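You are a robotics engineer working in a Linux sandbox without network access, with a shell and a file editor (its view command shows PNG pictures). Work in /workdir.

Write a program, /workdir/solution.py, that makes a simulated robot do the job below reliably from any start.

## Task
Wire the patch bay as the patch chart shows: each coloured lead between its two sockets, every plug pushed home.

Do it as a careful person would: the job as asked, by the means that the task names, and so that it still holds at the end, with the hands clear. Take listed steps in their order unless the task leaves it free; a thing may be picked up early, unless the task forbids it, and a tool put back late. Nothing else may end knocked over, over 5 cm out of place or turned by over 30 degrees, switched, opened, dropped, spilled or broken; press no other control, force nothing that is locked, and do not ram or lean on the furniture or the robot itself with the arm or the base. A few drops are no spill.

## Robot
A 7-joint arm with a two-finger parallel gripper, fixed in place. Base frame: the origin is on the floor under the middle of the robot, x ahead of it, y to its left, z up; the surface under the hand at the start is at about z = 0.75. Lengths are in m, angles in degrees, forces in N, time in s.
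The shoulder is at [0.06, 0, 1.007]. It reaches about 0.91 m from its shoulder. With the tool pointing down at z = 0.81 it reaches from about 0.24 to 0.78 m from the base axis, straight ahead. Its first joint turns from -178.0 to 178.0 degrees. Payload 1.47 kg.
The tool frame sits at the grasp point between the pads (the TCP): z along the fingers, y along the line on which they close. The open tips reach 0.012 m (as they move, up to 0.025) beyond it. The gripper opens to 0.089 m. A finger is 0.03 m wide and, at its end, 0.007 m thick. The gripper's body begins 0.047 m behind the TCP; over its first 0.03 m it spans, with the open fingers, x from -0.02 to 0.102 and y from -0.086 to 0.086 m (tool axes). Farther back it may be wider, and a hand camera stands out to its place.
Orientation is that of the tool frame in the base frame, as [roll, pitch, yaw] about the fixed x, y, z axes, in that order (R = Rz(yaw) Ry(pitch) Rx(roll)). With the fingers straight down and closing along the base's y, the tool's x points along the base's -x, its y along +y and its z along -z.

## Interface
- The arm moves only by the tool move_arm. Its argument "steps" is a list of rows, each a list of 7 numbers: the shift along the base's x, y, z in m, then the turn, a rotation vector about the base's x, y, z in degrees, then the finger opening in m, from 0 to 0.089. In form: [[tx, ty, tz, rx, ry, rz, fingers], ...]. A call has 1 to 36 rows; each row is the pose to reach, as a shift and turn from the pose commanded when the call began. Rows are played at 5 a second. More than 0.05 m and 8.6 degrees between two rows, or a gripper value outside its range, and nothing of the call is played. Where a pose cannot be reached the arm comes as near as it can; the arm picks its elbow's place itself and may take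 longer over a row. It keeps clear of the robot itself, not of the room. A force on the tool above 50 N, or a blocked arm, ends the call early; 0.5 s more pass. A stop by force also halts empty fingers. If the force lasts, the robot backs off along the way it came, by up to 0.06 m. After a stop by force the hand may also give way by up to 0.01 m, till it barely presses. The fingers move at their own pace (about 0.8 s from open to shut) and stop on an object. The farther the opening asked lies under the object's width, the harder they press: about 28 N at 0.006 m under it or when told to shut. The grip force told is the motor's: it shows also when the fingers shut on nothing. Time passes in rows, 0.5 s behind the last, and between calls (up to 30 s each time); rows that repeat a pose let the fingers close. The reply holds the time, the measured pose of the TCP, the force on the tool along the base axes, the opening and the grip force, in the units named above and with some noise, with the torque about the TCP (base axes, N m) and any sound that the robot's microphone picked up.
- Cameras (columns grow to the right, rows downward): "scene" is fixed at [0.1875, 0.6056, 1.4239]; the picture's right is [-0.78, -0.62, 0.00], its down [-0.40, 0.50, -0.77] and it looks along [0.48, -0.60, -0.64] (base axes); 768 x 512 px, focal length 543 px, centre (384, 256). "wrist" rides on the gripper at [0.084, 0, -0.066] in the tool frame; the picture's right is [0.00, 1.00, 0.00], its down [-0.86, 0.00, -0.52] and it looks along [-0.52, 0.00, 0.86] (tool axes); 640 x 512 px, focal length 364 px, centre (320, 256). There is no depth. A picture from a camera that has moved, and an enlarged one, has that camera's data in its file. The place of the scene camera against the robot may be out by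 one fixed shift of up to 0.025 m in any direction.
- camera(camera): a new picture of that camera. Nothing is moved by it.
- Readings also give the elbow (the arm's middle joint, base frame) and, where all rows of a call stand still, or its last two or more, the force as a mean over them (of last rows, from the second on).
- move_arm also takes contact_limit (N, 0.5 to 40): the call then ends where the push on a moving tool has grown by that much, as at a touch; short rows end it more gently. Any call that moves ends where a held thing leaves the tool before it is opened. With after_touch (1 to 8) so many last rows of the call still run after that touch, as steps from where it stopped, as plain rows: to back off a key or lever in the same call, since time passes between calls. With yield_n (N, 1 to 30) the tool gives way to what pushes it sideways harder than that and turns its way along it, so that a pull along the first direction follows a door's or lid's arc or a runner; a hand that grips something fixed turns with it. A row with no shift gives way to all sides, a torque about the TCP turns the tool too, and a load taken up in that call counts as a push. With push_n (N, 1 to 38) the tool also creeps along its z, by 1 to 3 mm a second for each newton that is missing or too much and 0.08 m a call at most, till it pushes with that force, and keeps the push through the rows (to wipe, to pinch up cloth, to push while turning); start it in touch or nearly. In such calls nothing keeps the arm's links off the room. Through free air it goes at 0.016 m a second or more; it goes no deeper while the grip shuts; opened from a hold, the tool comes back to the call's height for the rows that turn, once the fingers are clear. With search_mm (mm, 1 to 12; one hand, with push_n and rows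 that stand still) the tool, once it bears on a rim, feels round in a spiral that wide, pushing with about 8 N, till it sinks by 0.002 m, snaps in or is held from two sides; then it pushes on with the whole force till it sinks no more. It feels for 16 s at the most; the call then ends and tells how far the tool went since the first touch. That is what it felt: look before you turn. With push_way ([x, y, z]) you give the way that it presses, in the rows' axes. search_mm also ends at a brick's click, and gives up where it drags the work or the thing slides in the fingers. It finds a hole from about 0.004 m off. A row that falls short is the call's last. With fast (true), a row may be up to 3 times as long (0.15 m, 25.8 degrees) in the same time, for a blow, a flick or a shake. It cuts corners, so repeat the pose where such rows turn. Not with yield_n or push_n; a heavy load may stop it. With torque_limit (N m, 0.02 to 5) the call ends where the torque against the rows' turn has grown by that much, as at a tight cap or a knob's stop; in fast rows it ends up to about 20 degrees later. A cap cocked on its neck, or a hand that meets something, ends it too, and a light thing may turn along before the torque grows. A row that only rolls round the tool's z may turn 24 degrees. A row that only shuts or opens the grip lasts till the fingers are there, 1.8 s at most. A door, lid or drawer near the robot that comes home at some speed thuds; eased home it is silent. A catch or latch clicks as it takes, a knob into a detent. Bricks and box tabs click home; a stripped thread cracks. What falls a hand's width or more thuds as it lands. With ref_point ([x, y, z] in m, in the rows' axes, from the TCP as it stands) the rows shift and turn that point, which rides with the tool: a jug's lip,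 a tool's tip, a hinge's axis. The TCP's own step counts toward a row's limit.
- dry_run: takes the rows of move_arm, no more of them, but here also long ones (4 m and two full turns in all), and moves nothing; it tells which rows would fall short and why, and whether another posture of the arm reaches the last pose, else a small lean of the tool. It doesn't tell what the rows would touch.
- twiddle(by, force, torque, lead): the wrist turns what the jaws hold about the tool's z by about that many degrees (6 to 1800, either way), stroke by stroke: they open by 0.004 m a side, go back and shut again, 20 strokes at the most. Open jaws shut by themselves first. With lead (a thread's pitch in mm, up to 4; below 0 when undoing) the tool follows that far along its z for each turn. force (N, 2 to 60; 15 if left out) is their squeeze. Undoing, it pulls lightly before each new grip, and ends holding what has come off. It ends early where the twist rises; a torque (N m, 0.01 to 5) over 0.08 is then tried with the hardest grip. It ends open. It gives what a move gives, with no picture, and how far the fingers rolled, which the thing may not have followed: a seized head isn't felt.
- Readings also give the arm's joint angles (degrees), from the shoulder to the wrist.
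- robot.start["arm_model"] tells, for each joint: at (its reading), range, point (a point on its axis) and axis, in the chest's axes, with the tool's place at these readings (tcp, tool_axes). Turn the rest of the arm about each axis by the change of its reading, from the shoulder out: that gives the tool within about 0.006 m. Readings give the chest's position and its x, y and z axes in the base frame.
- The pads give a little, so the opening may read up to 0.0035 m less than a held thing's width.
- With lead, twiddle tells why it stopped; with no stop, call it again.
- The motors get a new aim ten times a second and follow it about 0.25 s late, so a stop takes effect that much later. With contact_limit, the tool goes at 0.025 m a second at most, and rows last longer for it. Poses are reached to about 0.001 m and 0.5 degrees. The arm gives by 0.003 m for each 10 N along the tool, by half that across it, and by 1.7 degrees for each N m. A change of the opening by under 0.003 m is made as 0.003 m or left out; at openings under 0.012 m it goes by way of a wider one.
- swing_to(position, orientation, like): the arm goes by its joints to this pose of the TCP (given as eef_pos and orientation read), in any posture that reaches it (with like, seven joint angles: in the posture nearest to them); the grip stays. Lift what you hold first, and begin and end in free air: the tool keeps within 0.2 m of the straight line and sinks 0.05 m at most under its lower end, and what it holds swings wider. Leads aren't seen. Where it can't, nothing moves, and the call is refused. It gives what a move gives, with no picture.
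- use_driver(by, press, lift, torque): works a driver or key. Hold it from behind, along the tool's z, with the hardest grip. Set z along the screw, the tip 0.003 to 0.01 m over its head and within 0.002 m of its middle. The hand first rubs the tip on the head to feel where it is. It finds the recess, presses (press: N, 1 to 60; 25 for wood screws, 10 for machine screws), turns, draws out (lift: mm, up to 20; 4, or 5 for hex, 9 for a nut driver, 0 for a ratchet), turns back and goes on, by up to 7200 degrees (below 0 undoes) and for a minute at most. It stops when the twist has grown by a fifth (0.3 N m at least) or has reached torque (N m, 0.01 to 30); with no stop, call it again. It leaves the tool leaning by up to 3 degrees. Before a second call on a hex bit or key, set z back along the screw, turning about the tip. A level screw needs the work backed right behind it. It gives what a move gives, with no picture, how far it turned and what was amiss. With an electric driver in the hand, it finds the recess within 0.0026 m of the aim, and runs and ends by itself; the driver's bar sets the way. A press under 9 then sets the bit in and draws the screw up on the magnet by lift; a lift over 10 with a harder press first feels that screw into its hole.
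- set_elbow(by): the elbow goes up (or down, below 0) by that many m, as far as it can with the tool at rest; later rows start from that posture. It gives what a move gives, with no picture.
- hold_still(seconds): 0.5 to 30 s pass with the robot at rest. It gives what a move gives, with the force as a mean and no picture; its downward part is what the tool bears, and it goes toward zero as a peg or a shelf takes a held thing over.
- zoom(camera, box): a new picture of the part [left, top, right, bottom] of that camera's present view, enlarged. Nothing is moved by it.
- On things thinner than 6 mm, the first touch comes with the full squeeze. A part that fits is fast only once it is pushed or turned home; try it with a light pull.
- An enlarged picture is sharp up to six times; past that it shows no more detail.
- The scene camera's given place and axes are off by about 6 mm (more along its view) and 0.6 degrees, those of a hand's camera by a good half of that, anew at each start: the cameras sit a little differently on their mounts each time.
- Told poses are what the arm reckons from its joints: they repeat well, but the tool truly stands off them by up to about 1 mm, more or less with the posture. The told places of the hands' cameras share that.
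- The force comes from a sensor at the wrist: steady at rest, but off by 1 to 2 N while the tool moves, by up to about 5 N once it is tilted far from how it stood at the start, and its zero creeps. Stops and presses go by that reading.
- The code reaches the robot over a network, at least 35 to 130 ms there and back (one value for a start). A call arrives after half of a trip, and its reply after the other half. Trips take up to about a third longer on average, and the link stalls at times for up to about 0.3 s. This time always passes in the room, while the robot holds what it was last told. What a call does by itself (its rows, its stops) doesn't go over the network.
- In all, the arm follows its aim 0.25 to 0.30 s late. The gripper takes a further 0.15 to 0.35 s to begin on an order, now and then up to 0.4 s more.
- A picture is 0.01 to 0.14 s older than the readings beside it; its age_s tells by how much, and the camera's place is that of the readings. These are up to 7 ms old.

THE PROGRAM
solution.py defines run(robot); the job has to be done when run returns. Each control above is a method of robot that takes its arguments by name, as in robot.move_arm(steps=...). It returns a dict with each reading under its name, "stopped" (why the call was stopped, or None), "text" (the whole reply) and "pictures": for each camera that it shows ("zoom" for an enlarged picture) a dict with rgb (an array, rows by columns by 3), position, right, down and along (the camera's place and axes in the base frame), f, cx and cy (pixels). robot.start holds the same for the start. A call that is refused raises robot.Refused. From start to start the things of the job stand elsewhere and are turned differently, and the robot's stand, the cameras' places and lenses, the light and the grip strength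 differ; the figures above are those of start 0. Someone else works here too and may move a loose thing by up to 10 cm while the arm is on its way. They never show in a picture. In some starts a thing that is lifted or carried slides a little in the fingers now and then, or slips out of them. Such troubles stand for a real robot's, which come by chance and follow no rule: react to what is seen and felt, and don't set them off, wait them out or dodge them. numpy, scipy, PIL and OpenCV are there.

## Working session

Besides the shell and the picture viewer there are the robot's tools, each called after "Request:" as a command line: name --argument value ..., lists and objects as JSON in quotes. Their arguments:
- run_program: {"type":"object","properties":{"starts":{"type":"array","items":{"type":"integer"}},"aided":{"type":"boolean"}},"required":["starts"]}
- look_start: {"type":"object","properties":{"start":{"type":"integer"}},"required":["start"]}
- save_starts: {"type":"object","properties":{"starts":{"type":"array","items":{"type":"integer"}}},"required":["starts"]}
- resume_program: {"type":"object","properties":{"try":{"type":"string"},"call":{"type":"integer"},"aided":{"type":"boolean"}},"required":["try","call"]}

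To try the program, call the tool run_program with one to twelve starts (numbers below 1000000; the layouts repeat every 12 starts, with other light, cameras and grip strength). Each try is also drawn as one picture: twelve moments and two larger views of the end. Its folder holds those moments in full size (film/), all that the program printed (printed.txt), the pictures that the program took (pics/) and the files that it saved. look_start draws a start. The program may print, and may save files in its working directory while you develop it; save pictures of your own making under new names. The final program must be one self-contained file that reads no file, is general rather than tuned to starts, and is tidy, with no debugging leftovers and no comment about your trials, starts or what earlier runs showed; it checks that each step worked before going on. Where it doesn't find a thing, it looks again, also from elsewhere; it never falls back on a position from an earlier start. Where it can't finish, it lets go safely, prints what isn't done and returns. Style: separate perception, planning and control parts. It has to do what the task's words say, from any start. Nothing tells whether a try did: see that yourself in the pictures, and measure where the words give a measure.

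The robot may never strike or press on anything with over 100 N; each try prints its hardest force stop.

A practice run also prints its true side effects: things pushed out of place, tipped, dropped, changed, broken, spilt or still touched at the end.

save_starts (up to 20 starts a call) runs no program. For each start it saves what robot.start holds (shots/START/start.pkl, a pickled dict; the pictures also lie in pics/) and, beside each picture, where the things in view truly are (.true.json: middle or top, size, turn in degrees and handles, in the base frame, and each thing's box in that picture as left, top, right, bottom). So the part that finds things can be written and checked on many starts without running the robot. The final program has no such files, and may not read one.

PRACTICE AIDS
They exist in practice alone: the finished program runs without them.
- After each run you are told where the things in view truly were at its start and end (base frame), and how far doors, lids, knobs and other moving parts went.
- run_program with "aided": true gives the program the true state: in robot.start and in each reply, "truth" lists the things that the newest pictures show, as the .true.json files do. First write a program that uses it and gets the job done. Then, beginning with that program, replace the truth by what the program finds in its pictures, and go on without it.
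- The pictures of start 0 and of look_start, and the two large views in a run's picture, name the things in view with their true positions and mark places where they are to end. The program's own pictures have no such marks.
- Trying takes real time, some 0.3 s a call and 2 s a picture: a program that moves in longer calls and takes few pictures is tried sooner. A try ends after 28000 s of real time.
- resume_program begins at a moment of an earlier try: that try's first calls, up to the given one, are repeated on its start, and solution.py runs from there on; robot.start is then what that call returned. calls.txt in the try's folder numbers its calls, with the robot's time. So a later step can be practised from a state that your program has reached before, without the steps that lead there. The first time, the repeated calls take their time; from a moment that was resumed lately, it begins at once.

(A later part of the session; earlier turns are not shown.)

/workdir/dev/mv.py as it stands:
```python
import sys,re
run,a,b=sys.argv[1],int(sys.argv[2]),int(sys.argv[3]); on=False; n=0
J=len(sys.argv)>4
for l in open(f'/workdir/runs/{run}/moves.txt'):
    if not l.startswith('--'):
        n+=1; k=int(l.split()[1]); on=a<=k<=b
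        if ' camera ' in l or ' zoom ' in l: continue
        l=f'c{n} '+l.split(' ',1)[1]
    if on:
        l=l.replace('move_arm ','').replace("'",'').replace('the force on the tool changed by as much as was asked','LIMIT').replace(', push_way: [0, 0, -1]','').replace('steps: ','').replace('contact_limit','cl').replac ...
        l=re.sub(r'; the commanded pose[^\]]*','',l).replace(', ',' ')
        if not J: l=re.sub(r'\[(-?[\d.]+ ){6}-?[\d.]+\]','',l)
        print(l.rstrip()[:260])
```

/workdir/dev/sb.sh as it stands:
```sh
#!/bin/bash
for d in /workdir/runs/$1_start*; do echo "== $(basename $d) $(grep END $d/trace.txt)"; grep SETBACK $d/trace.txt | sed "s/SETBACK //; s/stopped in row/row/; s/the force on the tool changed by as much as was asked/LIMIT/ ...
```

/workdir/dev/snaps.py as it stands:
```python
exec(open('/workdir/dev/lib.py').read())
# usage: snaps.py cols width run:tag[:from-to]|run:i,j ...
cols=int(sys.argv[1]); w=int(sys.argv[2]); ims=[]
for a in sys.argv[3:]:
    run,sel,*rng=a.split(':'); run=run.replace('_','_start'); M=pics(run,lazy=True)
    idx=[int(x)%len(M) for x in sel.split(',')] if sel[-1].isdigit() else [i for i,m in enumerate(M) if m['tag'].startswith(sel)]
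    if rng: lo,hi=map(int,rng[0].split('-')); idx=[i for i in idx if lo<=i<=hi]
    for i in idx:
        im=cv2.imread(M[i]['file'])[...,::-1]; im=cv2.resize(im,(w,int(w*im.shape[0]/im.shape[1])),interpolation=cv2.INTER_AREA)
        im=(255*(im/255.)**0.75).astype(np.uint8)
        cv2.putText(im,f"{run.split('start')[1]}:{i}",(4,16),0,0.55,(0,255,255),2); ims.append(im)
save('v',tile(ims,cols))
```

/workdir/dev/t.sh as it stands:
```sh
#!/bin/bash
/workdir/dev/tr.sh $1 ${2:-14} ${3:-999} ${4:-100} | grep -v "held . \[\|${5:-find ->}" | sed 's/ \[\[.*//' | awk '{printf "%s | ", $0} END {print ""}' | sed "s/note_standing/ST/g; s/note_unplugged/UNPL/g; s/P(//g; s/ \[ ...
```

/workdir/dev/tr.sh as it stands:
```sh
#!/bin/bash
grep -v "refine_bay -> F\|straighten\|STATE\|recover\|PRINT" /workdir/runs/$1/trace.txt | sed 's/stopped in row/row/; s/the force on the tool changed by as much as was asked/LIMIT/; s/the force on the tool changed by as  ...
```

Request:
run_program --starts '[96,97,98,99,100,101,102,103,104,105,106,107]'

```text
start 96: the program ran to its end; ended at 1638 s after 688 calls; force stops 0; side effects: none; picture: runs/036_start96/film.png
truly, at the start (base frame, m): green patch lead middle [0.607, 0.322, 0.753]; green plug middle [0.488, 0.347, 0.757], turned -91.0 degrees; green plug middle [0.487, 0.301, 0.757], turned -91.0 degrees; white patch lead middle [0.589, 0.223, 0.753]; white plug middle [0.468, 0.245, 0.757], turned -89.0 degrees; white plug middle [0.469, 0.199, 0.757], turned -89.0 degrees; red patch lead middle [0.81, 0.153, 0.753]; red plug middle [0.695, 0.193, 0.757], turned -98.0 degrees; red plug middle [0.688, 0.148, 0.757], turned -98.0 degrees; blue patch lead middle [0.669, -0.28, 0.753]; blue plug middle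 [0.549, -0.256, 0.757], turned -90.0 degrees; blue plug middle [0.549, -0.302, 0.757], turned -90.0 degrees; yellow patch lead middle [0.711, -0.361, 0.754]; yellow plug middle [0.592, -0.334, 0.757], turned -92.0 degrees; yellow plug middle [0.591, -0.38, 0.757], turned -92.0 degrees; purple patch lead middle [0.589, -0.38, 0.753]
truly, at the end (base frame, m): green patch lead middle [0.6, -0.048, 0.883]; green plug middle [0.658, -0.04, 0.813], turned 178.0 degrees; green plug middle [0.601, 0.039, 0.813], turned -115.0 degrees; white patch lead middle [0.605, -0.143, 0.9]; white plug middle [0.65, -0.112, 0.813], turned -177.0 degrees; white plug middle [0.589, -0.068, 0.813], turned -151.0 degrees; red patch lead middle [0.632, 0.034, 0.921]; red plug middle [0.671, 0.067, 0.813], turned -173.0 degrees; red plug middle [0.605, 0.075, 0.813], turned -149.0 degrees; blue patch lead middle [0.595, -0.178, 0.896]; blue plug middle [0.646, -0.147, 0.813], turned 180.0 degrees; blue plug middle [0.585, -0.104, 0.813], turned -117.0 degrees; yellow patch lead middle [0.637, -0.008, 0.927]; yellow plug middle [0.667, 0.031, 0.813], turned -177.0 degrees; yellow plug middle [0.597, 0.003, 0.813], turned -65.0 degrees; purple patch lead middle [0.588, -0.117, 0.92]
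All leads are wired.
12 home 3 setbacks

start 97: the program ran to its end; ended at 2038 s after 835 calls; force stops 0; side effects: none; picture: runs/036_start97/film.png
truly, at the start (base frame, m): green patch lead middle [0.55, 0.426, 0.753]; green plug middle [0.435, 0.385, 0.757], turned -60.0 degrees; green plug middle [0.458, 0.346, 0.757], turned -60.0 degrees; white patch lead middle [0.765, 0.256, 0.753]; white plug middle [0.653, 0.304, 0.757], turned -102.0 degrees; white plug middle [0.643, 0.259, 0.757], turned -102.0 degrees; red patch lead middle [0.518, 0.136, 0.753]; red plug middle [0.411, 0.134, 0.757], turned -97.0 degrees; red plug middle [0.405, 0.089, 0.757], turned -97.0 degrees; blue patch lead middle [0.697, -0.282, 0.753]; blue plug middle [0.58, -0.246, 0.757], turned -97.0 degrees; blue plug middle [0.575, -0.291, 0.757], turned -97.0 degrees; yellow patch lead middle [0.569, -0.403, 0.753]; yellow plug middle [0.471, -0.333, 0.757], turned -118.0 degrees; yellow plug middle [0.449, -0.374, 0.757], turned -118.0 degrees; purple patch lead middle [0.724, -0.445, 0.753]
truly, at the end (base frame, m): green patch lead middle [0.548, -0.038, 0.895]; green plug middle [0.603, -0.022, 0.813], turned -177.0 degrees; green plug middle [0.534, 0.047, 0.813], turned -163.0 degrees; white patch lead middle [0.57, -0.134, 0.893]; white plug middle [0.605, -0.094, 0.813], turned 179.0 degrees; white plug middle [0.538, -0.061, 0.813], turned -104.0 degrees; red patch lead middle [0.576, 0.045, 0.906]; red plug middle [0.598, 0.086, 0.813], turned -164.0 degrees; red plug middle [0.532, 0.083, 0.813], turned -134.0 degrees; blue patch lead middle [0.565, -0.174, 0.863]; blue plug middle [0.607, -0.13, 0.813], turned -175.0 degrees;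 blue plug middle [0.539, -0.097, 0.813], turned -105.0 degrees; yellow patch lead middle [0.58, 0.007, 0.926]; yellow plug middle [0.6, 0.05, 0.813], turned -168.0 degrees; yellow plug middle [0.535, 0.011, 0.813], turned -68.0 degrees; purple patch lead middle [0.575, -0.122, 0.928]
All leads are wired.
12 home 3 setbacks

start 98: the program ran to its end; ended at 1588 s after 631 calls; force stops 0; side effects: none; picture: runs/036_start98/film.png
truly, at the start (base frame, m): green patch lead middle [0.526, 0.388, 0.753]; green plug middle [0.427, 0.419, 0.757], turned -119.0 degrees; green plug middle [0.405, 0.379, 0.757], turned -119.0 degrees; white patch lead middle [0.782, 0.339, 0.753]; white plug middle [0.67, 0.387, 0.757], turned -104.0 degrees; white plug middle [0.659, 0.343, 0.757], turned -104.0 degrees; red patch lead middle [0.592, 0.354, 0.753]; red plug middle [0.478, 0.308, 0.757], turned -57.0 degrees; red plug middle [0.503, 0.27, 0.757], turned -57.0 degrees; blue patch lead middle [0.691, -0.164, 0.753]; blue plug middle [0.571, -0.142, 0.757], turned -90.0 degrees; blue plug middle [0.572, -0.188, 0.757], turned -90.0 degrees; yellow patch lead middle [0.654, -0.278, 0.753]; yellow plug middle [0.535, -0.252, 0.757], turned -91.0 degrees; yellow plug middle [0.534, -0.298, 0.757], turned -91.0 degrees; purple patch lead middle [0.754, -0.283, 0.756]
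truly, at the end (base frame, m): green patch lead middle [0.554, 0.053, 0.898]; green plug middle [0.589, 0.077, 0.813], turned -154.0 degrees; green plug middle [0.509, 0.134, 0.813], turned -125.0 degrees; white patch lead middle [0.577, -0.041, 0.888]; white plug middle [0.604, 0.007, 0.813], turned -154.0 degrees; white plug middle [0.532, 0.028, 0.813], turned -130.0 degrees; red patch lead middle [0.525, 0.176, 0.93]; red plug middle [0.502, 0.169, 0.813], turned -20.0 degrees; red plug middle [0.566, 0.183, 0.813], turned -180.0 degrees; blue patch lead middle [0.577, -0.077, 0.883]; blue plug middle [0.611, -0.028, 0.813], turned -171.0 degrees; blue plug middle [0.539, -0.007, 0.813], turned -94.0 degrees; yellow patch lead middle [0.56, 0.1, 0.926]; yellow plug middle [0.574, 0.148, 0.813], turned -161.0 degrees; yellow plug middle [0.517, 0.099, 0.813], turned -58.0 degrees; purple patch lead middle [0.583, -0.028, 0.927]
All leads are wired.
12 home 0 setbacks

start 99: the program ran to its end; ended at 1738 s after 697 calls; force stops 0; side effects: none; picture: runs/036_start99/film.png
truly, at the start (base frame, m): green patch lead middle [0.539, 0.253, 0.756]; green plug middle [0.452, 0.337, 0.757], turned -123.0 degrees; green plug middle [0.424, 0.297, 0.757], turned -122.0 degrees; white patch lead middle [0.514, 0.224, 0.755]; white plug middle [0.398, 0.183, 0.757], turned -58.0 degrees; white plug middle [0.422, 0.144, 0.757], turned -61.0 degrees; red patch lead middle [0.707, 0.158, 0.753]; red plug middle [0.589, 0.189, 0.757], turned -94.0 degrees; red plug middle [0.586, 0.144, 0.757], turned -94.0 degrees; blue patch lead middle [0.535, -0.198, 0.753]; blue plug middle [0.426, -0.143, 0.757], turned -106.0 degrees; blue plug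 middle [0.414, -0.188, 0.757], turned -106.0 degrees; yellow patch lead middle [0.743, -0.328, 0.753]; yellow plug middle [0.622, -0.337, 0.757], turned -75.0 degrees; yellow plug middle [0.634, -0.382, 0.757], turned -75.0 degrees; purple patch lead middle [0.633, -0.527, 0.753]
truly, at the end (base frame, m): green patch lead middle [0.577, -0.027, 0.916]; green plug middle [0.574, 0.04, 0.813], turned -29.0 degrees; green plug middle [0.626, -0.042, 0.813], turned -177.0 degrees; white patch lead middle [0.568, -0.144, 0.885]; white plug middle [0.613, -0.113, 0.813], turned 178.0 degrees; white plug middle [0.554, -0.066, 0.813], turned -117.0 degrees; red patch lead middle [0.566, 0.038, 0.893]; red plug middle [0.645, 0.064, 0.813], turned 175.0 degrees; red plug middle [0.58, 0.076, 0.813], turned -176.0 degrees; blue patch lead middle [0.581, -0.11, 0.874]; blue plug middle [0.548, -0.101, 0.813], turned -56.0 degrees; blue plug middle [0.606, -0.149, 0.813], turned -173.0 degrees; yellow patch lead middle [0.591, 0.008, 0.93]; yellow plug middle [0.639, 0.028, 0.813], turned 179.0 degrees; yellow plug middle [0.567, 0.005, 0.813], turned -114.0 degrees; purple patch lead middle [0.586, -0.142, 0.926]
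All leads are wired.
12 home 0 setbacks

start 100: the program ran to its end; ended at 1507 s after 606 calls; force stops 0; side effects: none; picture: runs/036_start100/film.png
truly, at the start (base frame, m): green patch lead middle [0.528, 0.325, 0.753]; green plug middle [0.419, 0.271, 0.757], turned -53.0 degrees; green plug middle [0.447, 0.234, 0.757], turned -53.0 degrees; white patch lead middle [0.734, 0.291, 0.753]; white plug middle [0.615, 0.317, 0.757], turned -91.0 degrees; white plug middle [0.614, 0.271, 0.757], turned -91.0 degrees; red patch lead middle [0.76, 0.185, 0.753]; red plug middle [0.66, 0.219, 0.757], turned -86.0 degrees; red plug middle [0.663, 0.173, 0.757], turned -86.0 degrees; blue patch lead middle [0.759, -0.23, 0.753]; blue plug middle [0.643, -0.267, 0.757], turned -62.0 degrees; blue plug middle [0.665, -0.307, 0.757], turned -62.0 degrees; yellow patch lead middle [0.627, -0.37, 0.753]; yellow plug middle [0.527, -0.3, 0.757], turned -114.0 degrees; yellow plug middle [0.508, -0.342, 0.757], turned -114.0 degrees; purple patch lead middle [0.621, -0.452, 0.753]
truly, at the end (base frame, m): green patch lead middle [0.556, -0.046, 0.881]; green plug middle [0.615, -0.036, 0.813], turned 172.0 degrees; green plug middle [0.557, 0.042, 0.813], turned -113.0 degrees; white patch lead middle [0.566, -0.144, 0.889]; white plug middle [0.608, -0.108, 0.813], turned 171.0 degrees; white plug middle [0.546, -0.066, 0.813], turned -112.0 degrees; red patch lead middle [0.592, 0.089, 0.913]; red plug middle [0.626, 0.071, 0.813], turned -179.0 degrees; red plug middle [0.56, 0.078, 0.813], turned 74.0 degrees; blue patch lead middle [0.557, -0.18, 0.882]; blue plug middle [0.604, -0.144, 0.813], turned 175.0 degrees; blue plug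 middle [0.542, -0.101, 0.813], turned -113.0 degrees; yellow patch lead middle [0.597, -0.004, 0.923]; yellow plug middle [0.622, 0.035, 0.813], turned 171.0 degrees; yellow plug middle [0.553, 0.006, 0.813], turned -17.0 degrees; purple patch lead middle [0.585, -0.134, 0.926]
All leads are wired.
12 home 0 setbacks

start 101: the program ran to its end; ended at 1557 s after 638 calls; force stops 0; side effects: none; picture: runs/036_start101/film.png
truly, at the start (base frame, m): green patch lead middle [0.536, 0.313, 0.753]; green plug middle [0.421, 0.272, 0.757], turned -60.0 degrees; green plug middle [0.444, 0.232, 0.757], turned -60.0 degrees; white patch lead middle [0.756, 0.281, 0.753]; white plug middle [0.635, 0.295, 0.757], turned -86.0 degrees; white plug middle [0.638, 0.249, 0.757], turned -86.0 degrees; red patch lead middle [0.671, 0.17, 0.753]; red plug middle [0.554, 0.205, 0.757], turned -96.0 degrees; red plug middle [0.55, 0.16, 0.757], turned -96.0 degrees; blue patch lead middle [0.771, -0.27, 0.753]; blue plug middle [0.649, -0.266, 0.757], turned -81.0 degrees; blue plug middle [0.657, -0.312, 0.757], turned -81.0 degrees; yellow patch lead middle [0.591, -0.312, 0.753]; yellow plug middle [0.483, -0.252, 0.757], turned -92.0 degrees; yellow plug middle [0.481, -0.297, 0.757], turned -92.0 degrees; purple patch lead middle [0.648, -0.498, 0.753]
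truly, at the end (base frame, m): green patch lead middle [0.529, -0.031, 0.908]; green plug middle [0.583, -0.021, 0.813], turned -170.0 degrees; green plug middle [0.513, 0.047, 0.813], turned -157.0 degrees; white patch lead middle [0.553, -0.137, 0.886]; white plug middle [0.587, -0.093, 0.813], turned -171.0 degrees; white plug middle [0.519, -0.061, 0.813], turned -144.0 degrees; red patch lead middle [0.506, 0.041, 0.888]; red plug middle [0.576, 0.087, 0.813], turned -172.0 degrees; red plug middle [0.511, 0.083, 0.813], turned -161.0 degrees; blue patch lead middle [0.548, -0.173, 0.881]; blue plug middle [0.589, -0.129, 0.813], turned -176.0 degrees; blue plug middle [0.521, -0.097, 0.813], turned -103.0 degrees; yellow patch lead middle [0.526, 0.014, 0.926]; yellow plug middle [0.579, 0.051, 0.813], turned -178.0 degrees; yellow plug middle [0.515, 0.011, 0.813], turned -161.0 degrees; purple patch lead middle [0.564, -0.121, 0.927]
All leads are wired.
12 home 0 setbacks

start 102: the program ran to its end; ended at 1659 s after 656 calls; force stops 0; side effects: none; picture: runs/036_start102/film.png
truly, at the start (base frame, m): green patch lead middle [0.717, 0.452, 0.753]; green plug middle [0.599, 0.42, 0.757], turned -64.0 degrees; green plug middle [0.62, 0.378, 0.757], turned -64.0 degrees; white patch lead middle [0.56, 0.287, 0.755]; white plug middle [0.445, 0.292, 0.759], turned 79.0 degrees; white plug middle [0.445, 0.252, 0.757], turned 113.0 degrees; red patch lead middle [0.562, 0.211, 0.753]; red plug middle [0.446, 0.171, 0.757], turned -62.0 degrees; red plug middle [0.467, 0.137, 0.757], turned -63.0 degrees; blue patch lead middle [0.6, -0.25, 0.753]; blue plug middle [0.48, -0.224, 0.757], turned -88.0 degrees; blue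 plug middle [0.481, -0.27, 0.757], turned -88.0 degrees; yellow patch lead middle [0.651, -0.407, 0.753]; yellow plug middle [0.55, -0.339, 0.757], turned -114.0 degrees; yellow plug middle [0.532, -0.381, 0.757], turned -111.0 degrees; purple patch lead middle [0.719, -0.474, 0.757]
truly, at the end (base frame, m): green patch lead middle [0.619, -0.051, 0.91]; green plug middle [0.67, -0.045, 0.813], turned -175.0 degrees; green plug middle [0.604, 0.027, 0.813], turned -168.0 degrees; white patch lead middle [0.614, -0.147, 0.896]; white plug middle [0.67, -0.117, 0.813], turned -5.0 degrees; white plug middle [0.604, -0.081, 0.813], turned -19.0 degrees; red patch lead middle [0.605, 0.015, 0.879]; red plug middle [0.67, 0.063, 0.813], turned -167.0 degrees; red plug middle [0.604, 0.063, 0.813], turned -110.0 degrees; blue patch lead middle [0.624, -0.194, 0.884]; blue plug middle [0.67, -0.153, 0.813], turned 175.0 degrees; blue plug middle [0.604, -0.117, 0.813], turned -136.0 degrees; yellow patch lead middle [0.63, 0.002, 0.931]; yellow plug middle [0.67, 0.027, 0.813], turned -179.0 degrees; yellow plug middle [0.604, -0.009, 0.813], turned -71.0 degrees; purple patch lead middle [0.605, -0.126, 0.915]
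All leads are wired.
12 home 0 setbacks

start 103: the program ran to its end; ended at 2826 s after 1114 calls; force stops 0; side effects: pb case was pushed out of place; picture: runs/036_start103/film.png
truly, at the start (base frame, m): green patch lead middle [0.524, 0.421, 0.753]; green plug middle [0.408, 0.4, 0.757], turned -77.0 degrees; green plug middle [0.418, 0.356, 0.757], turned -77.0 degrees; white patch lead middle [0.69, 0.379, 0.753]; white plug middle [0.57, 0.404, 0.757], turned -91.0 degrees; white plug middle [0.569, 0.358, 0.757], turned -91.0 degrees; red patch lead middle [0.592, 0.278, 0.753]; red plug middle [0.47, 0.29, 0.757], turned -85.0 degrees; red plug middle [0.474, 0.244, 0.757], turned -85.0 degrees; blue patch lead middle [0.749, -0.177, 0.753]; blue plug middle [0.649, -0.155, 0.757], turned -94.0 degrees; blue plug middle [0.646, -0.201, 0.757], turned -94.0 degrees; yellow patch lead middle [0.601, -0.242, 0.753]; yellow plug middle [0.479, -0.242, 0.757], turned -78.0 degrees; yellow plug middle [0.488, -0.287, 0.757], turned -78.0 degrees; purple patch lead middle [0.703, -0.385, 0.753]
truly, at the end (base frame, m): green patch lead middle [0.431, -0.174, 0.899]; green plug middle [0.418, -0.124, 0.813], turned -82.0 degrees; green plug middle [0.347, -0.191, 0.813], turned -54.0 degrees; white patch lead middle [0.524, -0.169, 0.903]; white plug middle [0.49, -0.124, 0.813], turned -87.0 degrees; white plug middle [0.455, -0.19, 0.813], turned -74.0 degrees; red patch lead middle [0.344, -0.203, 0.865]; red plug middle [0.311, -0.125, 0.814], turned -109.0 degrees; red plug middle [0.311, -0.191, 0.821], turned -146.0 degrees; blue patch lead middle [0.562, -0.142, 0.875]; blue plug middle [0.526, -0.123, 0.813],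 turned -87.0 degrees; blue plug middle [0.491, -0.19, 0.813], turned -15.0 degrees; yellow patch lead middle [0.308, 0.228, 0.767]; yellow plug middle [0.371, 0.309, 0.757], turned 2.0 degrees; yellow plug middle [0.393, 0.131, 0.757], turned -104.0 degrees; purple patch lead middle [0.52, -0.173, 0.915]
cut short
10 home 12 setbacks

start 104: the program ran to its end; ended at 1503 s after 612 calls; force stops 0; side effects: none; picture: runs/036_start104/film.png
truly, at the start (base frame, m): green patch lead middle [0.61, 0.433, 0.753]; green plug middle [0.491, 0.407, 0.757], turned -67.0 degrees; green plug middle [0.509, 0.365, 0.757], turned -67.0 degrees; white patch lead middle [0.579, 0.26, 0.753]; white plug middle [0.458, 0.28, 0.757], turned -88.0 degrees; white plug middle [0.46, 0.234, 0.757], turned -88.0 degrees; red patch lead middle [0.697, 0.204, 0.753]; red plug middle [0.575, 0.199, 0.757], turned -77.0 degrees; red plug middle [0.585, 0.154, 0.757], turned -77.0 degrees; blue patch lead middle [0.644, -0.244, 0.753]; blue plug middle [0.523, -0.255, 0.757], turned -74.0 degrees; blue plug middle [0.536, -0.299, 0.757], turned -74.0 degrees; yellow patch lead middle [0.694, -0.349, 0.753]; yellow plug middle [0.572, -0.346, 0.757], turned -81.0 degrees; yellow plug middle [0.579, -0.391, 0.757], turned -81.0 degrees; purple patch lead middle [0.702, -0.422, 0.753]
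truly, at the end (base frame, m): green patch lead middle [0.515, -0.051, 0.894]; green plug middle [0.568, -0.033, 0.813], turned -172.0 degrees; green plug middle [0.498, 0.035, 0.813], turned -162.0 degrees; white patch lead middle [0.538, -0.149, 0.886]; white plug middle [0.573, -0.105, 0.813], turned -174.0 degrees; white plug middle [0.505, -0.073, 0.813], turned -163.0 degrees; red patch lead middle [0.525, 0.037, 0.922]; red plug middle [0.562, 0.075, 0.813], turned -172.0 degrees; red plug middle [0.496, 0.071, 0.813], turned -163.0 degrees; blue patch lead middle [0.533, -0.184, 0.882]; blue plug middle [0.575, -0.141, 0.813], turned -180.0 degrees; blue plug middle [0.507, -0.109, 0.813], turned -103.0 degrees; yellow patch lead middle [0.535, 0.007, 0.931]; yellow plug middle [0.564, 0.039, 0.813], turned -179.0 degrees; yellow plug middle [0.5, -0.001, 0.814], turned -39.0 degrees; purple patch lead middle [0.544, -0.136, 0.927]
All leads are wired.
12 home 0 setbacks

start 105: the program ran to its end; ended at 1875 s after 761 calls; force stops 0; side effects: pb case was pushed out of place; pb blue lead b is still touched; pb blue lead is still touched; picture: runs/036_start105/film.png
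truly, at the start (base frame, m): green patch lead middle [0.7, 0.326, 0.753]; green plug middle [0.58, 0.303, 0.757], turned -68.0 degrees; green plug middle [0.598, 0.26, 0.757], turned -68.0 degrees; white patch lead middle [0.648, 0.157, 0.753]; white plug middle [0.536, 0.207, 0.757], turned -103.0 degrees; white plug middle [0.526, 0.162, 0.757], turned -103.0 degrees; red patch lead middle [0.541, -0.031, 0.753]; red plug middle [0.452, 0.052, 0.757], turned -122.0 degrees; red plug middle [0.427, 0.014, 0.757], turned -122.0 degrees; blue patch lead middle [0.523, -0.304, 0.754]; blue plug middle [0.452, -0.245, 0.757], turned -67.0 degrees; blue plug middle [0.47, -0.287, 0.757], turned -67.0 degrees; yellow patch lead middle [0.553, -0.436, 0.753]; yellow plug middle [0.441, -0.387, 0.757], turned -103.0 degrees; yellow plug middle [0.431, -0.432, 0.757], turned -103.0 degrees; purple patch lead middle [0.604, -0.516, 0.753]
truly, at the end (base frame, m): green patch lead middle [0.7, 0.326, 0.753]; green plug middle [0.58, 0.303, 0.757], turned -68.0 degrees; green plug middle [0.598, 0.26, 0.757], turned -68.0 degrees; white patch lead middle [0.648, 0.157, 0.753]; white plug middle [0.536, 0.207, 0.757], turned -103.0 degrees; white plug middle [0.526, 0.162, 0.757], turned -103.0 degrees; red patch lead middle [0.432, 0.094, 0.754]; red plug middle [0.337, 0.206, 0.757], turned -118.0 degrees; red plug middle [0.392, 0.113, 0.76], turned 168.0 degrees; blue patch lead middle [0.485, 0.002, 1.062]; blue plug middle [0.476, 0.017, 0.863], turned 112.0 degrees; blue plug middle [0.482, -0.027, 1.154], turned 66.0 degrees; yellow patch lead middle [0.48, 0.344, 0.754]; yellow plug middle [0.344, 0.342, 0.757], turned -78.0 degrees; yellow plug middle [0.4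, 0.252, 0.757], turned -64.0 degrees; purple patch lead middle [0.604, -0.516, 0.753]
cut short
0 home 12 setbacks

start 106: the program ran to its end; ended at 1475 s after 611 calls; force stops 0; side effects: none; picture: runs/036_start106/film.png
truly, at the start (base frame, m): green patch lead middle [0.55, 0.406, 0.753]; green plug middle [0.461, 0.49, 0.757], turned -123.0 degrees; green plug middle [0.436, 0.451, 0.757], turned -123.0 degrees; white patch lead middle [0.639, 0.323, 0.754]; white plug middle [0.543, 0.395, 0.757], turned -121.0 degrees; white plug middle [0.52, 0.355, 0.757], turned -121.0 degrees; red patch lead middle [0.735, 0.25, 0.753]; red plug middle [0.617, 0.283, 0.757], turned -95.0 degrees; red plug middle [0.613, 0.237, 0.757], turned -95.0 degrees; blue patch lead middle [0.67, -0.164, 0.753]; blue plug middle [0.549, -0.151, 0.757], turned -85.0 degrees; blue plug middle [0.553, -0.197, 0.757], turned -85.0 degrees; yellow patch lead middle [0.568, -0.262, 0.753]; yellow plug middle [0.453, -0.221, 0.757], turned -99.0 degrees; yellow plug middle [0.446, -0.266, 0.757], turned -99.0 degrees; purple patch lead middle [0.786, -0.299, 0.753]
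truly, at the end (base frame, m): green patch lead middle [0.552, 0.045, 0.892]; green plug middle [0.606, 0.064, 0.813], turned -172.0 degrees; green plug middle [0.536, 0.131, 0.813], turned -159.0 degrees; white patch lead middle [0.58, -0.051, 0.89]; white plug middle [0.611, -0.008, 0.813], turned -164.0 degrees; white plug middle [0.543, 0.023, 0.813], turned -159.0 degrees; red patch lead middle [0.565, 0.134, 0.922]; red plug middle [0.599, 0.172, 0.813], turned -173.0 degrees; red plug middle [0.533, 0.167, 0.813], turned -146.0 degrees; blue patch lead middle [0.572, -0.087, 0.884]; blue plug middle [0.613, -0.044, 0.813], turned -179.0 degrees; blue plug middle [0.545, -0.012, 0.813], turned -103.0 degrees; yellow patch lead middle [0.571, 0.097, 0.929]; yellow plug middle [0.601, 0.136, 0.813], turned -172.0 degrees; yellow plug middle [0.538, 0.095, 0.813], turned -71.0 degrees; purple patch lead middle [0.586, -0.035, 0.928]
All leads are wired.
12 home 0 setbacks

start 107: the program ran to its end; ended at 1781 s after 704 calls; force stops 0; side effects: none; picture: runs/036_start107/film.png
truly, at the start (base frame, m): green patch lead middle [0.571, 0.238, 0.753]; green plug middle [0.475, 0.314, 0.757], turned -117.0 degrees; green plug middle [0.454, 0.273, 0.757], turned -117.0 degrees; white patch lead middle [0.734, 0.271, 0.753]; white plug middle [0.629, 0.333, 0.757], turned -110.0 degrees; white plug middle [0.614, 0.29, 0.757], turned -110.0 degrees; red patch lead middle [0.599, 0.084, 0.753]; red plug middle [0.488, 0.136, 0.757], turned -104.0 degrees; red plug middle [0.477, 0.091, 0.757], turned -104.0 degrees; blue patch lead middle [0.822, -0.175, 0.753]; blue plug middle [0.708, -0.217, 0.757], turned -59.0 degrees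; blue plug middle [0.732, -0.257, 0.757], turned -59.0 degrees; yellow patch lead middle [0.671, -0.219, 0.753]; yellow plug middle [0.549, -0.224, 0.757], turned -77.0 degrees; yellow plug middle [0.559, -0.269, 0.757], turned -77.0 degrees; purple patch lead middle [0.604, -0.346, 0.753]
truly, at the end (base frame, m): green patch lead middle [0.63, 0.012, 0.882]; green plug middle [0.687, 0.027, 0.813], turned 178.0 degrees; green plug middle [0.625, 0.101, 0.813], turned -169.0 degrees; white patch lead middle [0.645, -0.075, 0.908]; white plug middle [0.684, -0.045, 0.813], turned 176.0 degrees; white plug middle [0.62, -0.006, 0.813], turned -150.0 degrees; red patch lead middle [0.664, 0.095, 0.912]; red plug middle [0.692, 0.135, 0.813], turned -134.0 degrees; red plug middle [0.626, 0.138, 0.813], turned -138.0 degrees; blue patch lead middle [0.636, -0.121, 0.872]; blue plug middle [0.682, -0.081, 0.813], turned 179.0 degrees; blue plug middle [0.618, -0.042, 0.813], turned -107.0 degrees; yellow patch lead middle [0.661, 0.057, 0.927]; yellow plug middle [0.69, 0.099, 0.813], turned -176.0 degrees; yellow plug middle [0.623, 0.066, 0.813], turned -72.0 degrees; purple patch lead middle [0.643, -0.068, 0.927]
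All leads are wired.
12 home 0 setbacks
```

```bash
cd /workdir; dev/sb.sh 036 150 | grep -v " 0 setbacks"; grep -c make_room runs/036_*/trace.txt | grep -v ":0"; dev/t.sh 036_start105 14 70 130
```

```text
== 036_start103 #303 END 10 home 12 setbacks 2826.2
#169 row 10: LIMIT [insert_first, insert, _press, press_home, let_go] 
#182 row 8: LIMIT [insert_second, insert, _press, press_home, grasp_standing, move_until_touch] 
#183 row 25: LIMIT [press_again, _press, press_home, grasp_standing, move_until_touch] 
#200 row 17: LIMIT [move_lead, hoist] 
#214 the plug is not where it was [move_lead, pick_up, close_in, needed] 
#225 row 19: LIMIT [move_lead, hoist] 
#233 the plug is not where it was [move_lead, pick_up, close_in, needed] 
#241 row 3: LIMIT [move_lead, pick_up, shut_on, move_until_touch] 
#250 the fingers missed the barrel [move_lead, pick_up, shut_on] 
#269 the sockets are not where they were [insert_first, insert, enter, take_aim, needed] x3
== 036_start105 #249 END 0 home 12 setbacks 1874.8
#50 row 18: LIMIT [insert_second, put_down] 
#68 the plug has fallen out of the socket [unplug, grasp_standing] 
#86 no plug of the lead can be reached [move_lead] x10
== 036_start96 #182 END 12 home 3 setbacks 1638.2
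#69 no room to grasp the plug [insert_first, pick_up, close_in, needed] x2
#93 the plug does not come to lie right in the fingers [insert_second, regrip] 
== 036_start97 #222 END 12 home 3 setbacks 2037.9
#72 a pose is out of reach [move_lead, lay, move, play] 
#106 the plug does not enter the socket [insert_second, insert, enter] x2
#15 move_lead red [0.444 0.055 0.759] az148 dr-2 | #18 draw_out [0.544 -0.006 0.756] | #19 find_bay | #22 move_lead yellow [0.432 -0.385 0.765] az168 dr-12 | #27 move_lead blue [0.458 -0.289 0.757] az-158 dr-0 | #30 draw_out [0.532 -0.259 0.757] | #31 find_bay | #33 move_lead blue [0.36 -0.192 0.756] az111 dr0 | #38 insert_first blue [0.391 -0.256 0.758] az114 dr-4 | #44 ST 6 blue 0.011 | #45 HEIGHT 6 0.2 | #47 insert_second blue [0.436 -0.202 0.756] az-163 dr-0 | #50 SETBACK row 18: LIMIT [insert_second, put_down, move] | #51 find_bay | #61 inspect | #61 find_bay | #68 sh None | #68 sh None | #68 sh None | #68 sh None | #68 sh None | #68 sh None | #68 UNPL 9 | #68 sh None | #68 sh None | #68 sh None | #68 sh None | #68 sh None | #68 sh None | #68 inspect -> False | #68 unplug 6 | #68 UNPL 6 | #68 SETBACK the plug has fallen out of the socket [unplug, grasp_standing] | #69 find_bay | 
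```

```bash
cd /workdir && python3 dev/mv.py 036_start105 50 52 | cut -c1-170 | head -20; python3 dev/snaps.py 3 600 036_105:37,46,47,50,51,52; dev/t.sh 036_start103 150 200 130
```

```text
c217 50 {15 cl: 5} [0.4546 -0.1973 0.7782] [179.9 10.1 16.1] [-0.3 -0.2 -0.5] 0.0257
c218 50 {3} [0.4546 -0.1973 0.7783] [179.8 10.1 16.1] [-0.2 -0.2 -0.3] 0.0137  [mf: [-0.34 -0.16 -0.4]]
c219 50 {30 cl: 7} [0.4562 -0.2362 0.8058] [178.6 9.6 -91.7] [1.7 1.1 -1.7] 0.0137  ["stopped in row 18: LIMIT]
-- SETBACK stopped in row 18: LIMIT [insert_second put_down move]
-- PRINT Setback: stopped in row 18: LIMIT.
-- recover
c221 51 {6 cl: 7} [0.4258 -0.2478 0.7928] [180.0 9.4 -71.6] [2.2 1.3 -1.0] 0.0137
c222 51 {5 cl: 5} [0.4257 -0.2483 0.7811] [180.0 9.4 -71.7] [1.8 1.2 -0.6] 0.0137
c223 51 {3} [0.4252 -0.2489 0.7811] [-179.8 9.6 -71.8] [1.4 0.9 -0.7] 0.0203  [mf: [1.55 0.94 -0.64]]
c224 51 {4 cl: 7} [0.427 -0.2543 0.8156] [-179.9 9.5 -71.6] [0.6 0.8 -1.2] 0.0203
c225 51 {9 cl: 7} [0.4302 -0.2679 0.8996] [-179.9 9.6 -71.6] [0.2 0.5 -1.6] 0.0203
c226 51 {5 cl: 22.0} [0.4321 -0.2641 1.0534] [179.0 11.4 -70.7] [4.1 2.5 -9.7] 0.0203
c227 51 {10} [0.435 0.0007 1.0697] [-178.8 -19.0 -0.9] [-6.6 3.3 -15.1] 0.0191
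c228 51 {1} [0.435 -0.0027 1.0695] [-178.6 -19.1 -1.2] [-5.9 -4.2 -15.2] 0.0203  [mf: [-6.61 -1.03 -15.28]]
-- STATE 228
c229 51 {1} [0.4351 -0.0004 1.0693] [-178.6 -19.0 -1.0] [-6.7 0.0 -15.2] 0.0195  [mf: [-6.73 -0.67 -15.36]]
-- find_bay
c230 51 {4} [0.4987 -0.0003 1.1203] [-179.3 -35.0 -0.4] [-0.4 -0.3 -0.9] 0.0203  [mf: [0.24 -0.38 -0.63] heard: pop]
c231 51 {3} [0.4987 -0.0003 1.1199] [-179.3 -35.0 -0.4] [-0.2 -0.5 -1.1] 0.0885  [mf: [-0.25 -0.32 -1.01]]
c233 52 {8} [0.4994 -0.2005 1.1198] [-179.3 -35.0 -0.4] [-0.5 -0.3 -1.1] 0.0889  [mf: [-0.37 -0.73 -1.17]]
#151 REGRIP 3 [1.6 0. 1.1] 8.3 s29 | #154 ST 10 yellow 0.012 | #155 HEIGHT 10 0.1 | #157 move_lead red [0.334 -0.322 0.757] az175 dr5 | #162 insert_first red [0.414 0.222 0.760] az81 dr-4 | #168 ST 0 red 0.010 | #169 HEIGHT 0 0.2 | #169 SETBACK row 10: LIMIT [insert_first, insert, _press, press_home, let_go, move] | #170 find_bay | #174 insert_second red [0.378 0.270 0.757] az173 dr-0 | #178 REGRIP 3 [3.2 -1.4 9.3] 9.2 s36 k-9 | #179 REGRIP 3 [6.1 0. 6.8] 0.8 s36 | #182 ST 8 red 0.012 | #182 SETBACK row 8: LIMIT [insert_second, insert, _press, press_home, grasp_standing, move_until_touch, move] | #183 SETBACK row 25: LIMIT [press_again, _press, press_home, grasp_standing, move_until_touch, move] | #184 reseat 8 | #184 unplug 8 | #184 UNPL 8 | #186 clear_hole [0.561 0.232 0.805] | #189 ST 8 red 0.011 | #190 HEIGHT 8 0.7 | #191 inspect | #191 find_bay | #196 sh 0.000 | #196 sh 0.000 | #196 sh None | #196 UNPL 1 | #196 sh None | #196 UNPL 10 | #196 sh 0.000 | #196 sh 0.000 | #196 sh 0.000 | #196 sh 0.000 | #196 sh 0.000 | #196 sh 0.000 | #196 sh 0.000 | #196 sh 0.000 | #196 inspect -> True | #197 move_lead yellow [0.466 0.134 0.765] az-111 dr30 | #200 SETBACK row 17: LIMIT [move_lead, move_lead, hoist, move] | 
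```

View /workdir/tmp/v.png

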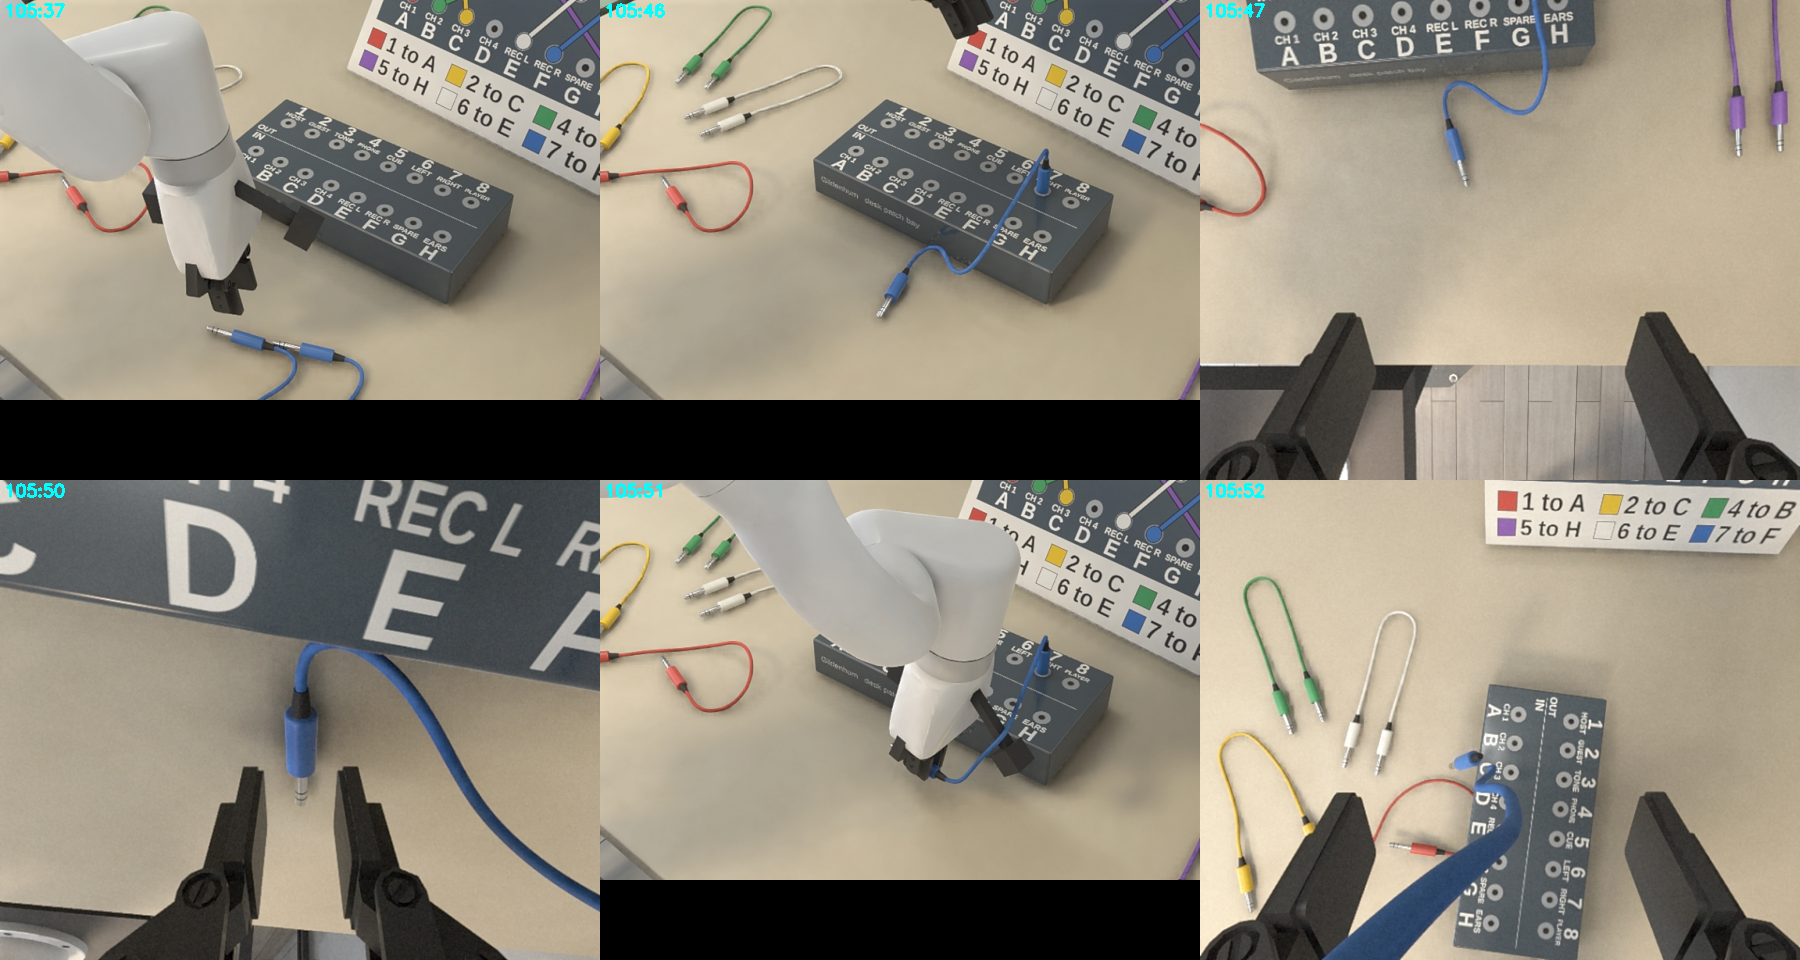

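```bash
cd /workdir && python3 dev/mv.py 036_start103 169 171 | cut -c1-150 | head -16; grep "refine_bay ->" runs/036_start103/trace.txt | awk '{print $1,$4,$5,$6,$7,$8}' | tail -22 | cut -c1-50 | paste - - - -;  python3 dev/snaps.py 4 480 036_103:156,170,171,183,184,191,192,201
```

```text
--    held 2 [ 2.3 -0.3 -2.1] 0.4 s35
-- HEIGHT 0 0.2
c638 169 {3} [0.5867 0.1723 0.84] [179.7 35.2 87.5] [-0.4 1.4 0.9] 0.0216  [mf: [0.46 1.6 1.27]]
c639 169 {4 cl: 7} [0.5872 0.1929 0.8688] [179.7 35.1 87.5] [-0.5 1.0 0.7] 0.0216
c640 169 {16 cl: 7} [0.5739 0.2339 0.9388] [179.8 35.1 87.6] [-0.4 -1.8 -1.8] 0.0212  ["stopped in row 10: LIMIT]
-- SETBACK stopped in row 10: LIMIT [insert_first insert _press press_home let_go move]
-- PRINT Setback: stopped in row 10: LIMIT.
-- recover
c642 170 {4 cl: 7} [0.5749 0.2344 0.941] [-179.8 35.3 87.5] [-0.5 -2.7 -2.5] 0.0212  ["stopped in row 3: LIMIT]
c643 170 {3 cl: 22.0} [0.5658 0.2337 1.0613] [179.7 35.0 87.6] [-0.2 1.0 0.4] 0.0216  [heard: pop pop]
c644 170 {13} [0.4399 0.0032 1.0814] [179.5 -20.5 0.2] [-0.9 1.3 0.3] 0.0216
c645 170 {1} [0.4403 0.0034 1.0816] [179.4 -20.5 0.2] [-0.9 1.5 0.6] 0.0216  [mf: [-0.81 1.41 0.56]]
-- STATE 645
c646 170 {1} [0.4403 0.0034 1.0815] [179.4 -20.5 0.3] [-0.9 1.4 0.6] 0.0216  [mf: [-0.84 1.4 0.57]]
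-- find_bay
c647 170 {4} [0.5002 0.0028 1.1215] [179.3 -35.3 0.3] [-1.6 1.3 0.5] 0.0216  [mf: [-0.78 1.26 0.95]]
#87 F([0.5518 0.0474 0.8055] -1.7) 	#92 F([0.5523 0.0484 0.8048] -1.7) 	#101 F([0.5519 0.0476 0.8053] -1.7) 	#106 F([0.5522 0.0481 0.8052] -1.7) 
#111 F([0.5518 0.0477 0.8048] -1.7) 	#117 F([0.5522 0.0486 0.8051] -1.7) 	#127 F([0.552 0.0483 0.8052] -1.7) 	#128 F([0.552 0.0485 0.805 ] -1.7)
#138 F([0.5518 0.0484 0.8052] -1.7) 	#142 F([0.5518 0.0476 0.8049] -1.7) 	#147 F([0.5519 0.0481 0.805 ] -1.7)	#152 F([0.5521 0.0476 0.8053] -1.7) 
#166 F([0.5518 0.0479 0.8052] -1.8) 	#173 F([0.5766 0.1041 0.8049] -8.3) 	#180 F([0.5761 0.103 0.8046] -8.3) 	#185 F([0.576 0.1033 0.8049] -8.4) 
#187 F([0.576 0.1032 0.8046] -8.3) 	#192 F([0.5761 0.1043 0.8055] -8.3) 	#197 F([0.5762 0.104 0.8059] -8.3) 	#269 None    
#293 None    	#302 None    		
```

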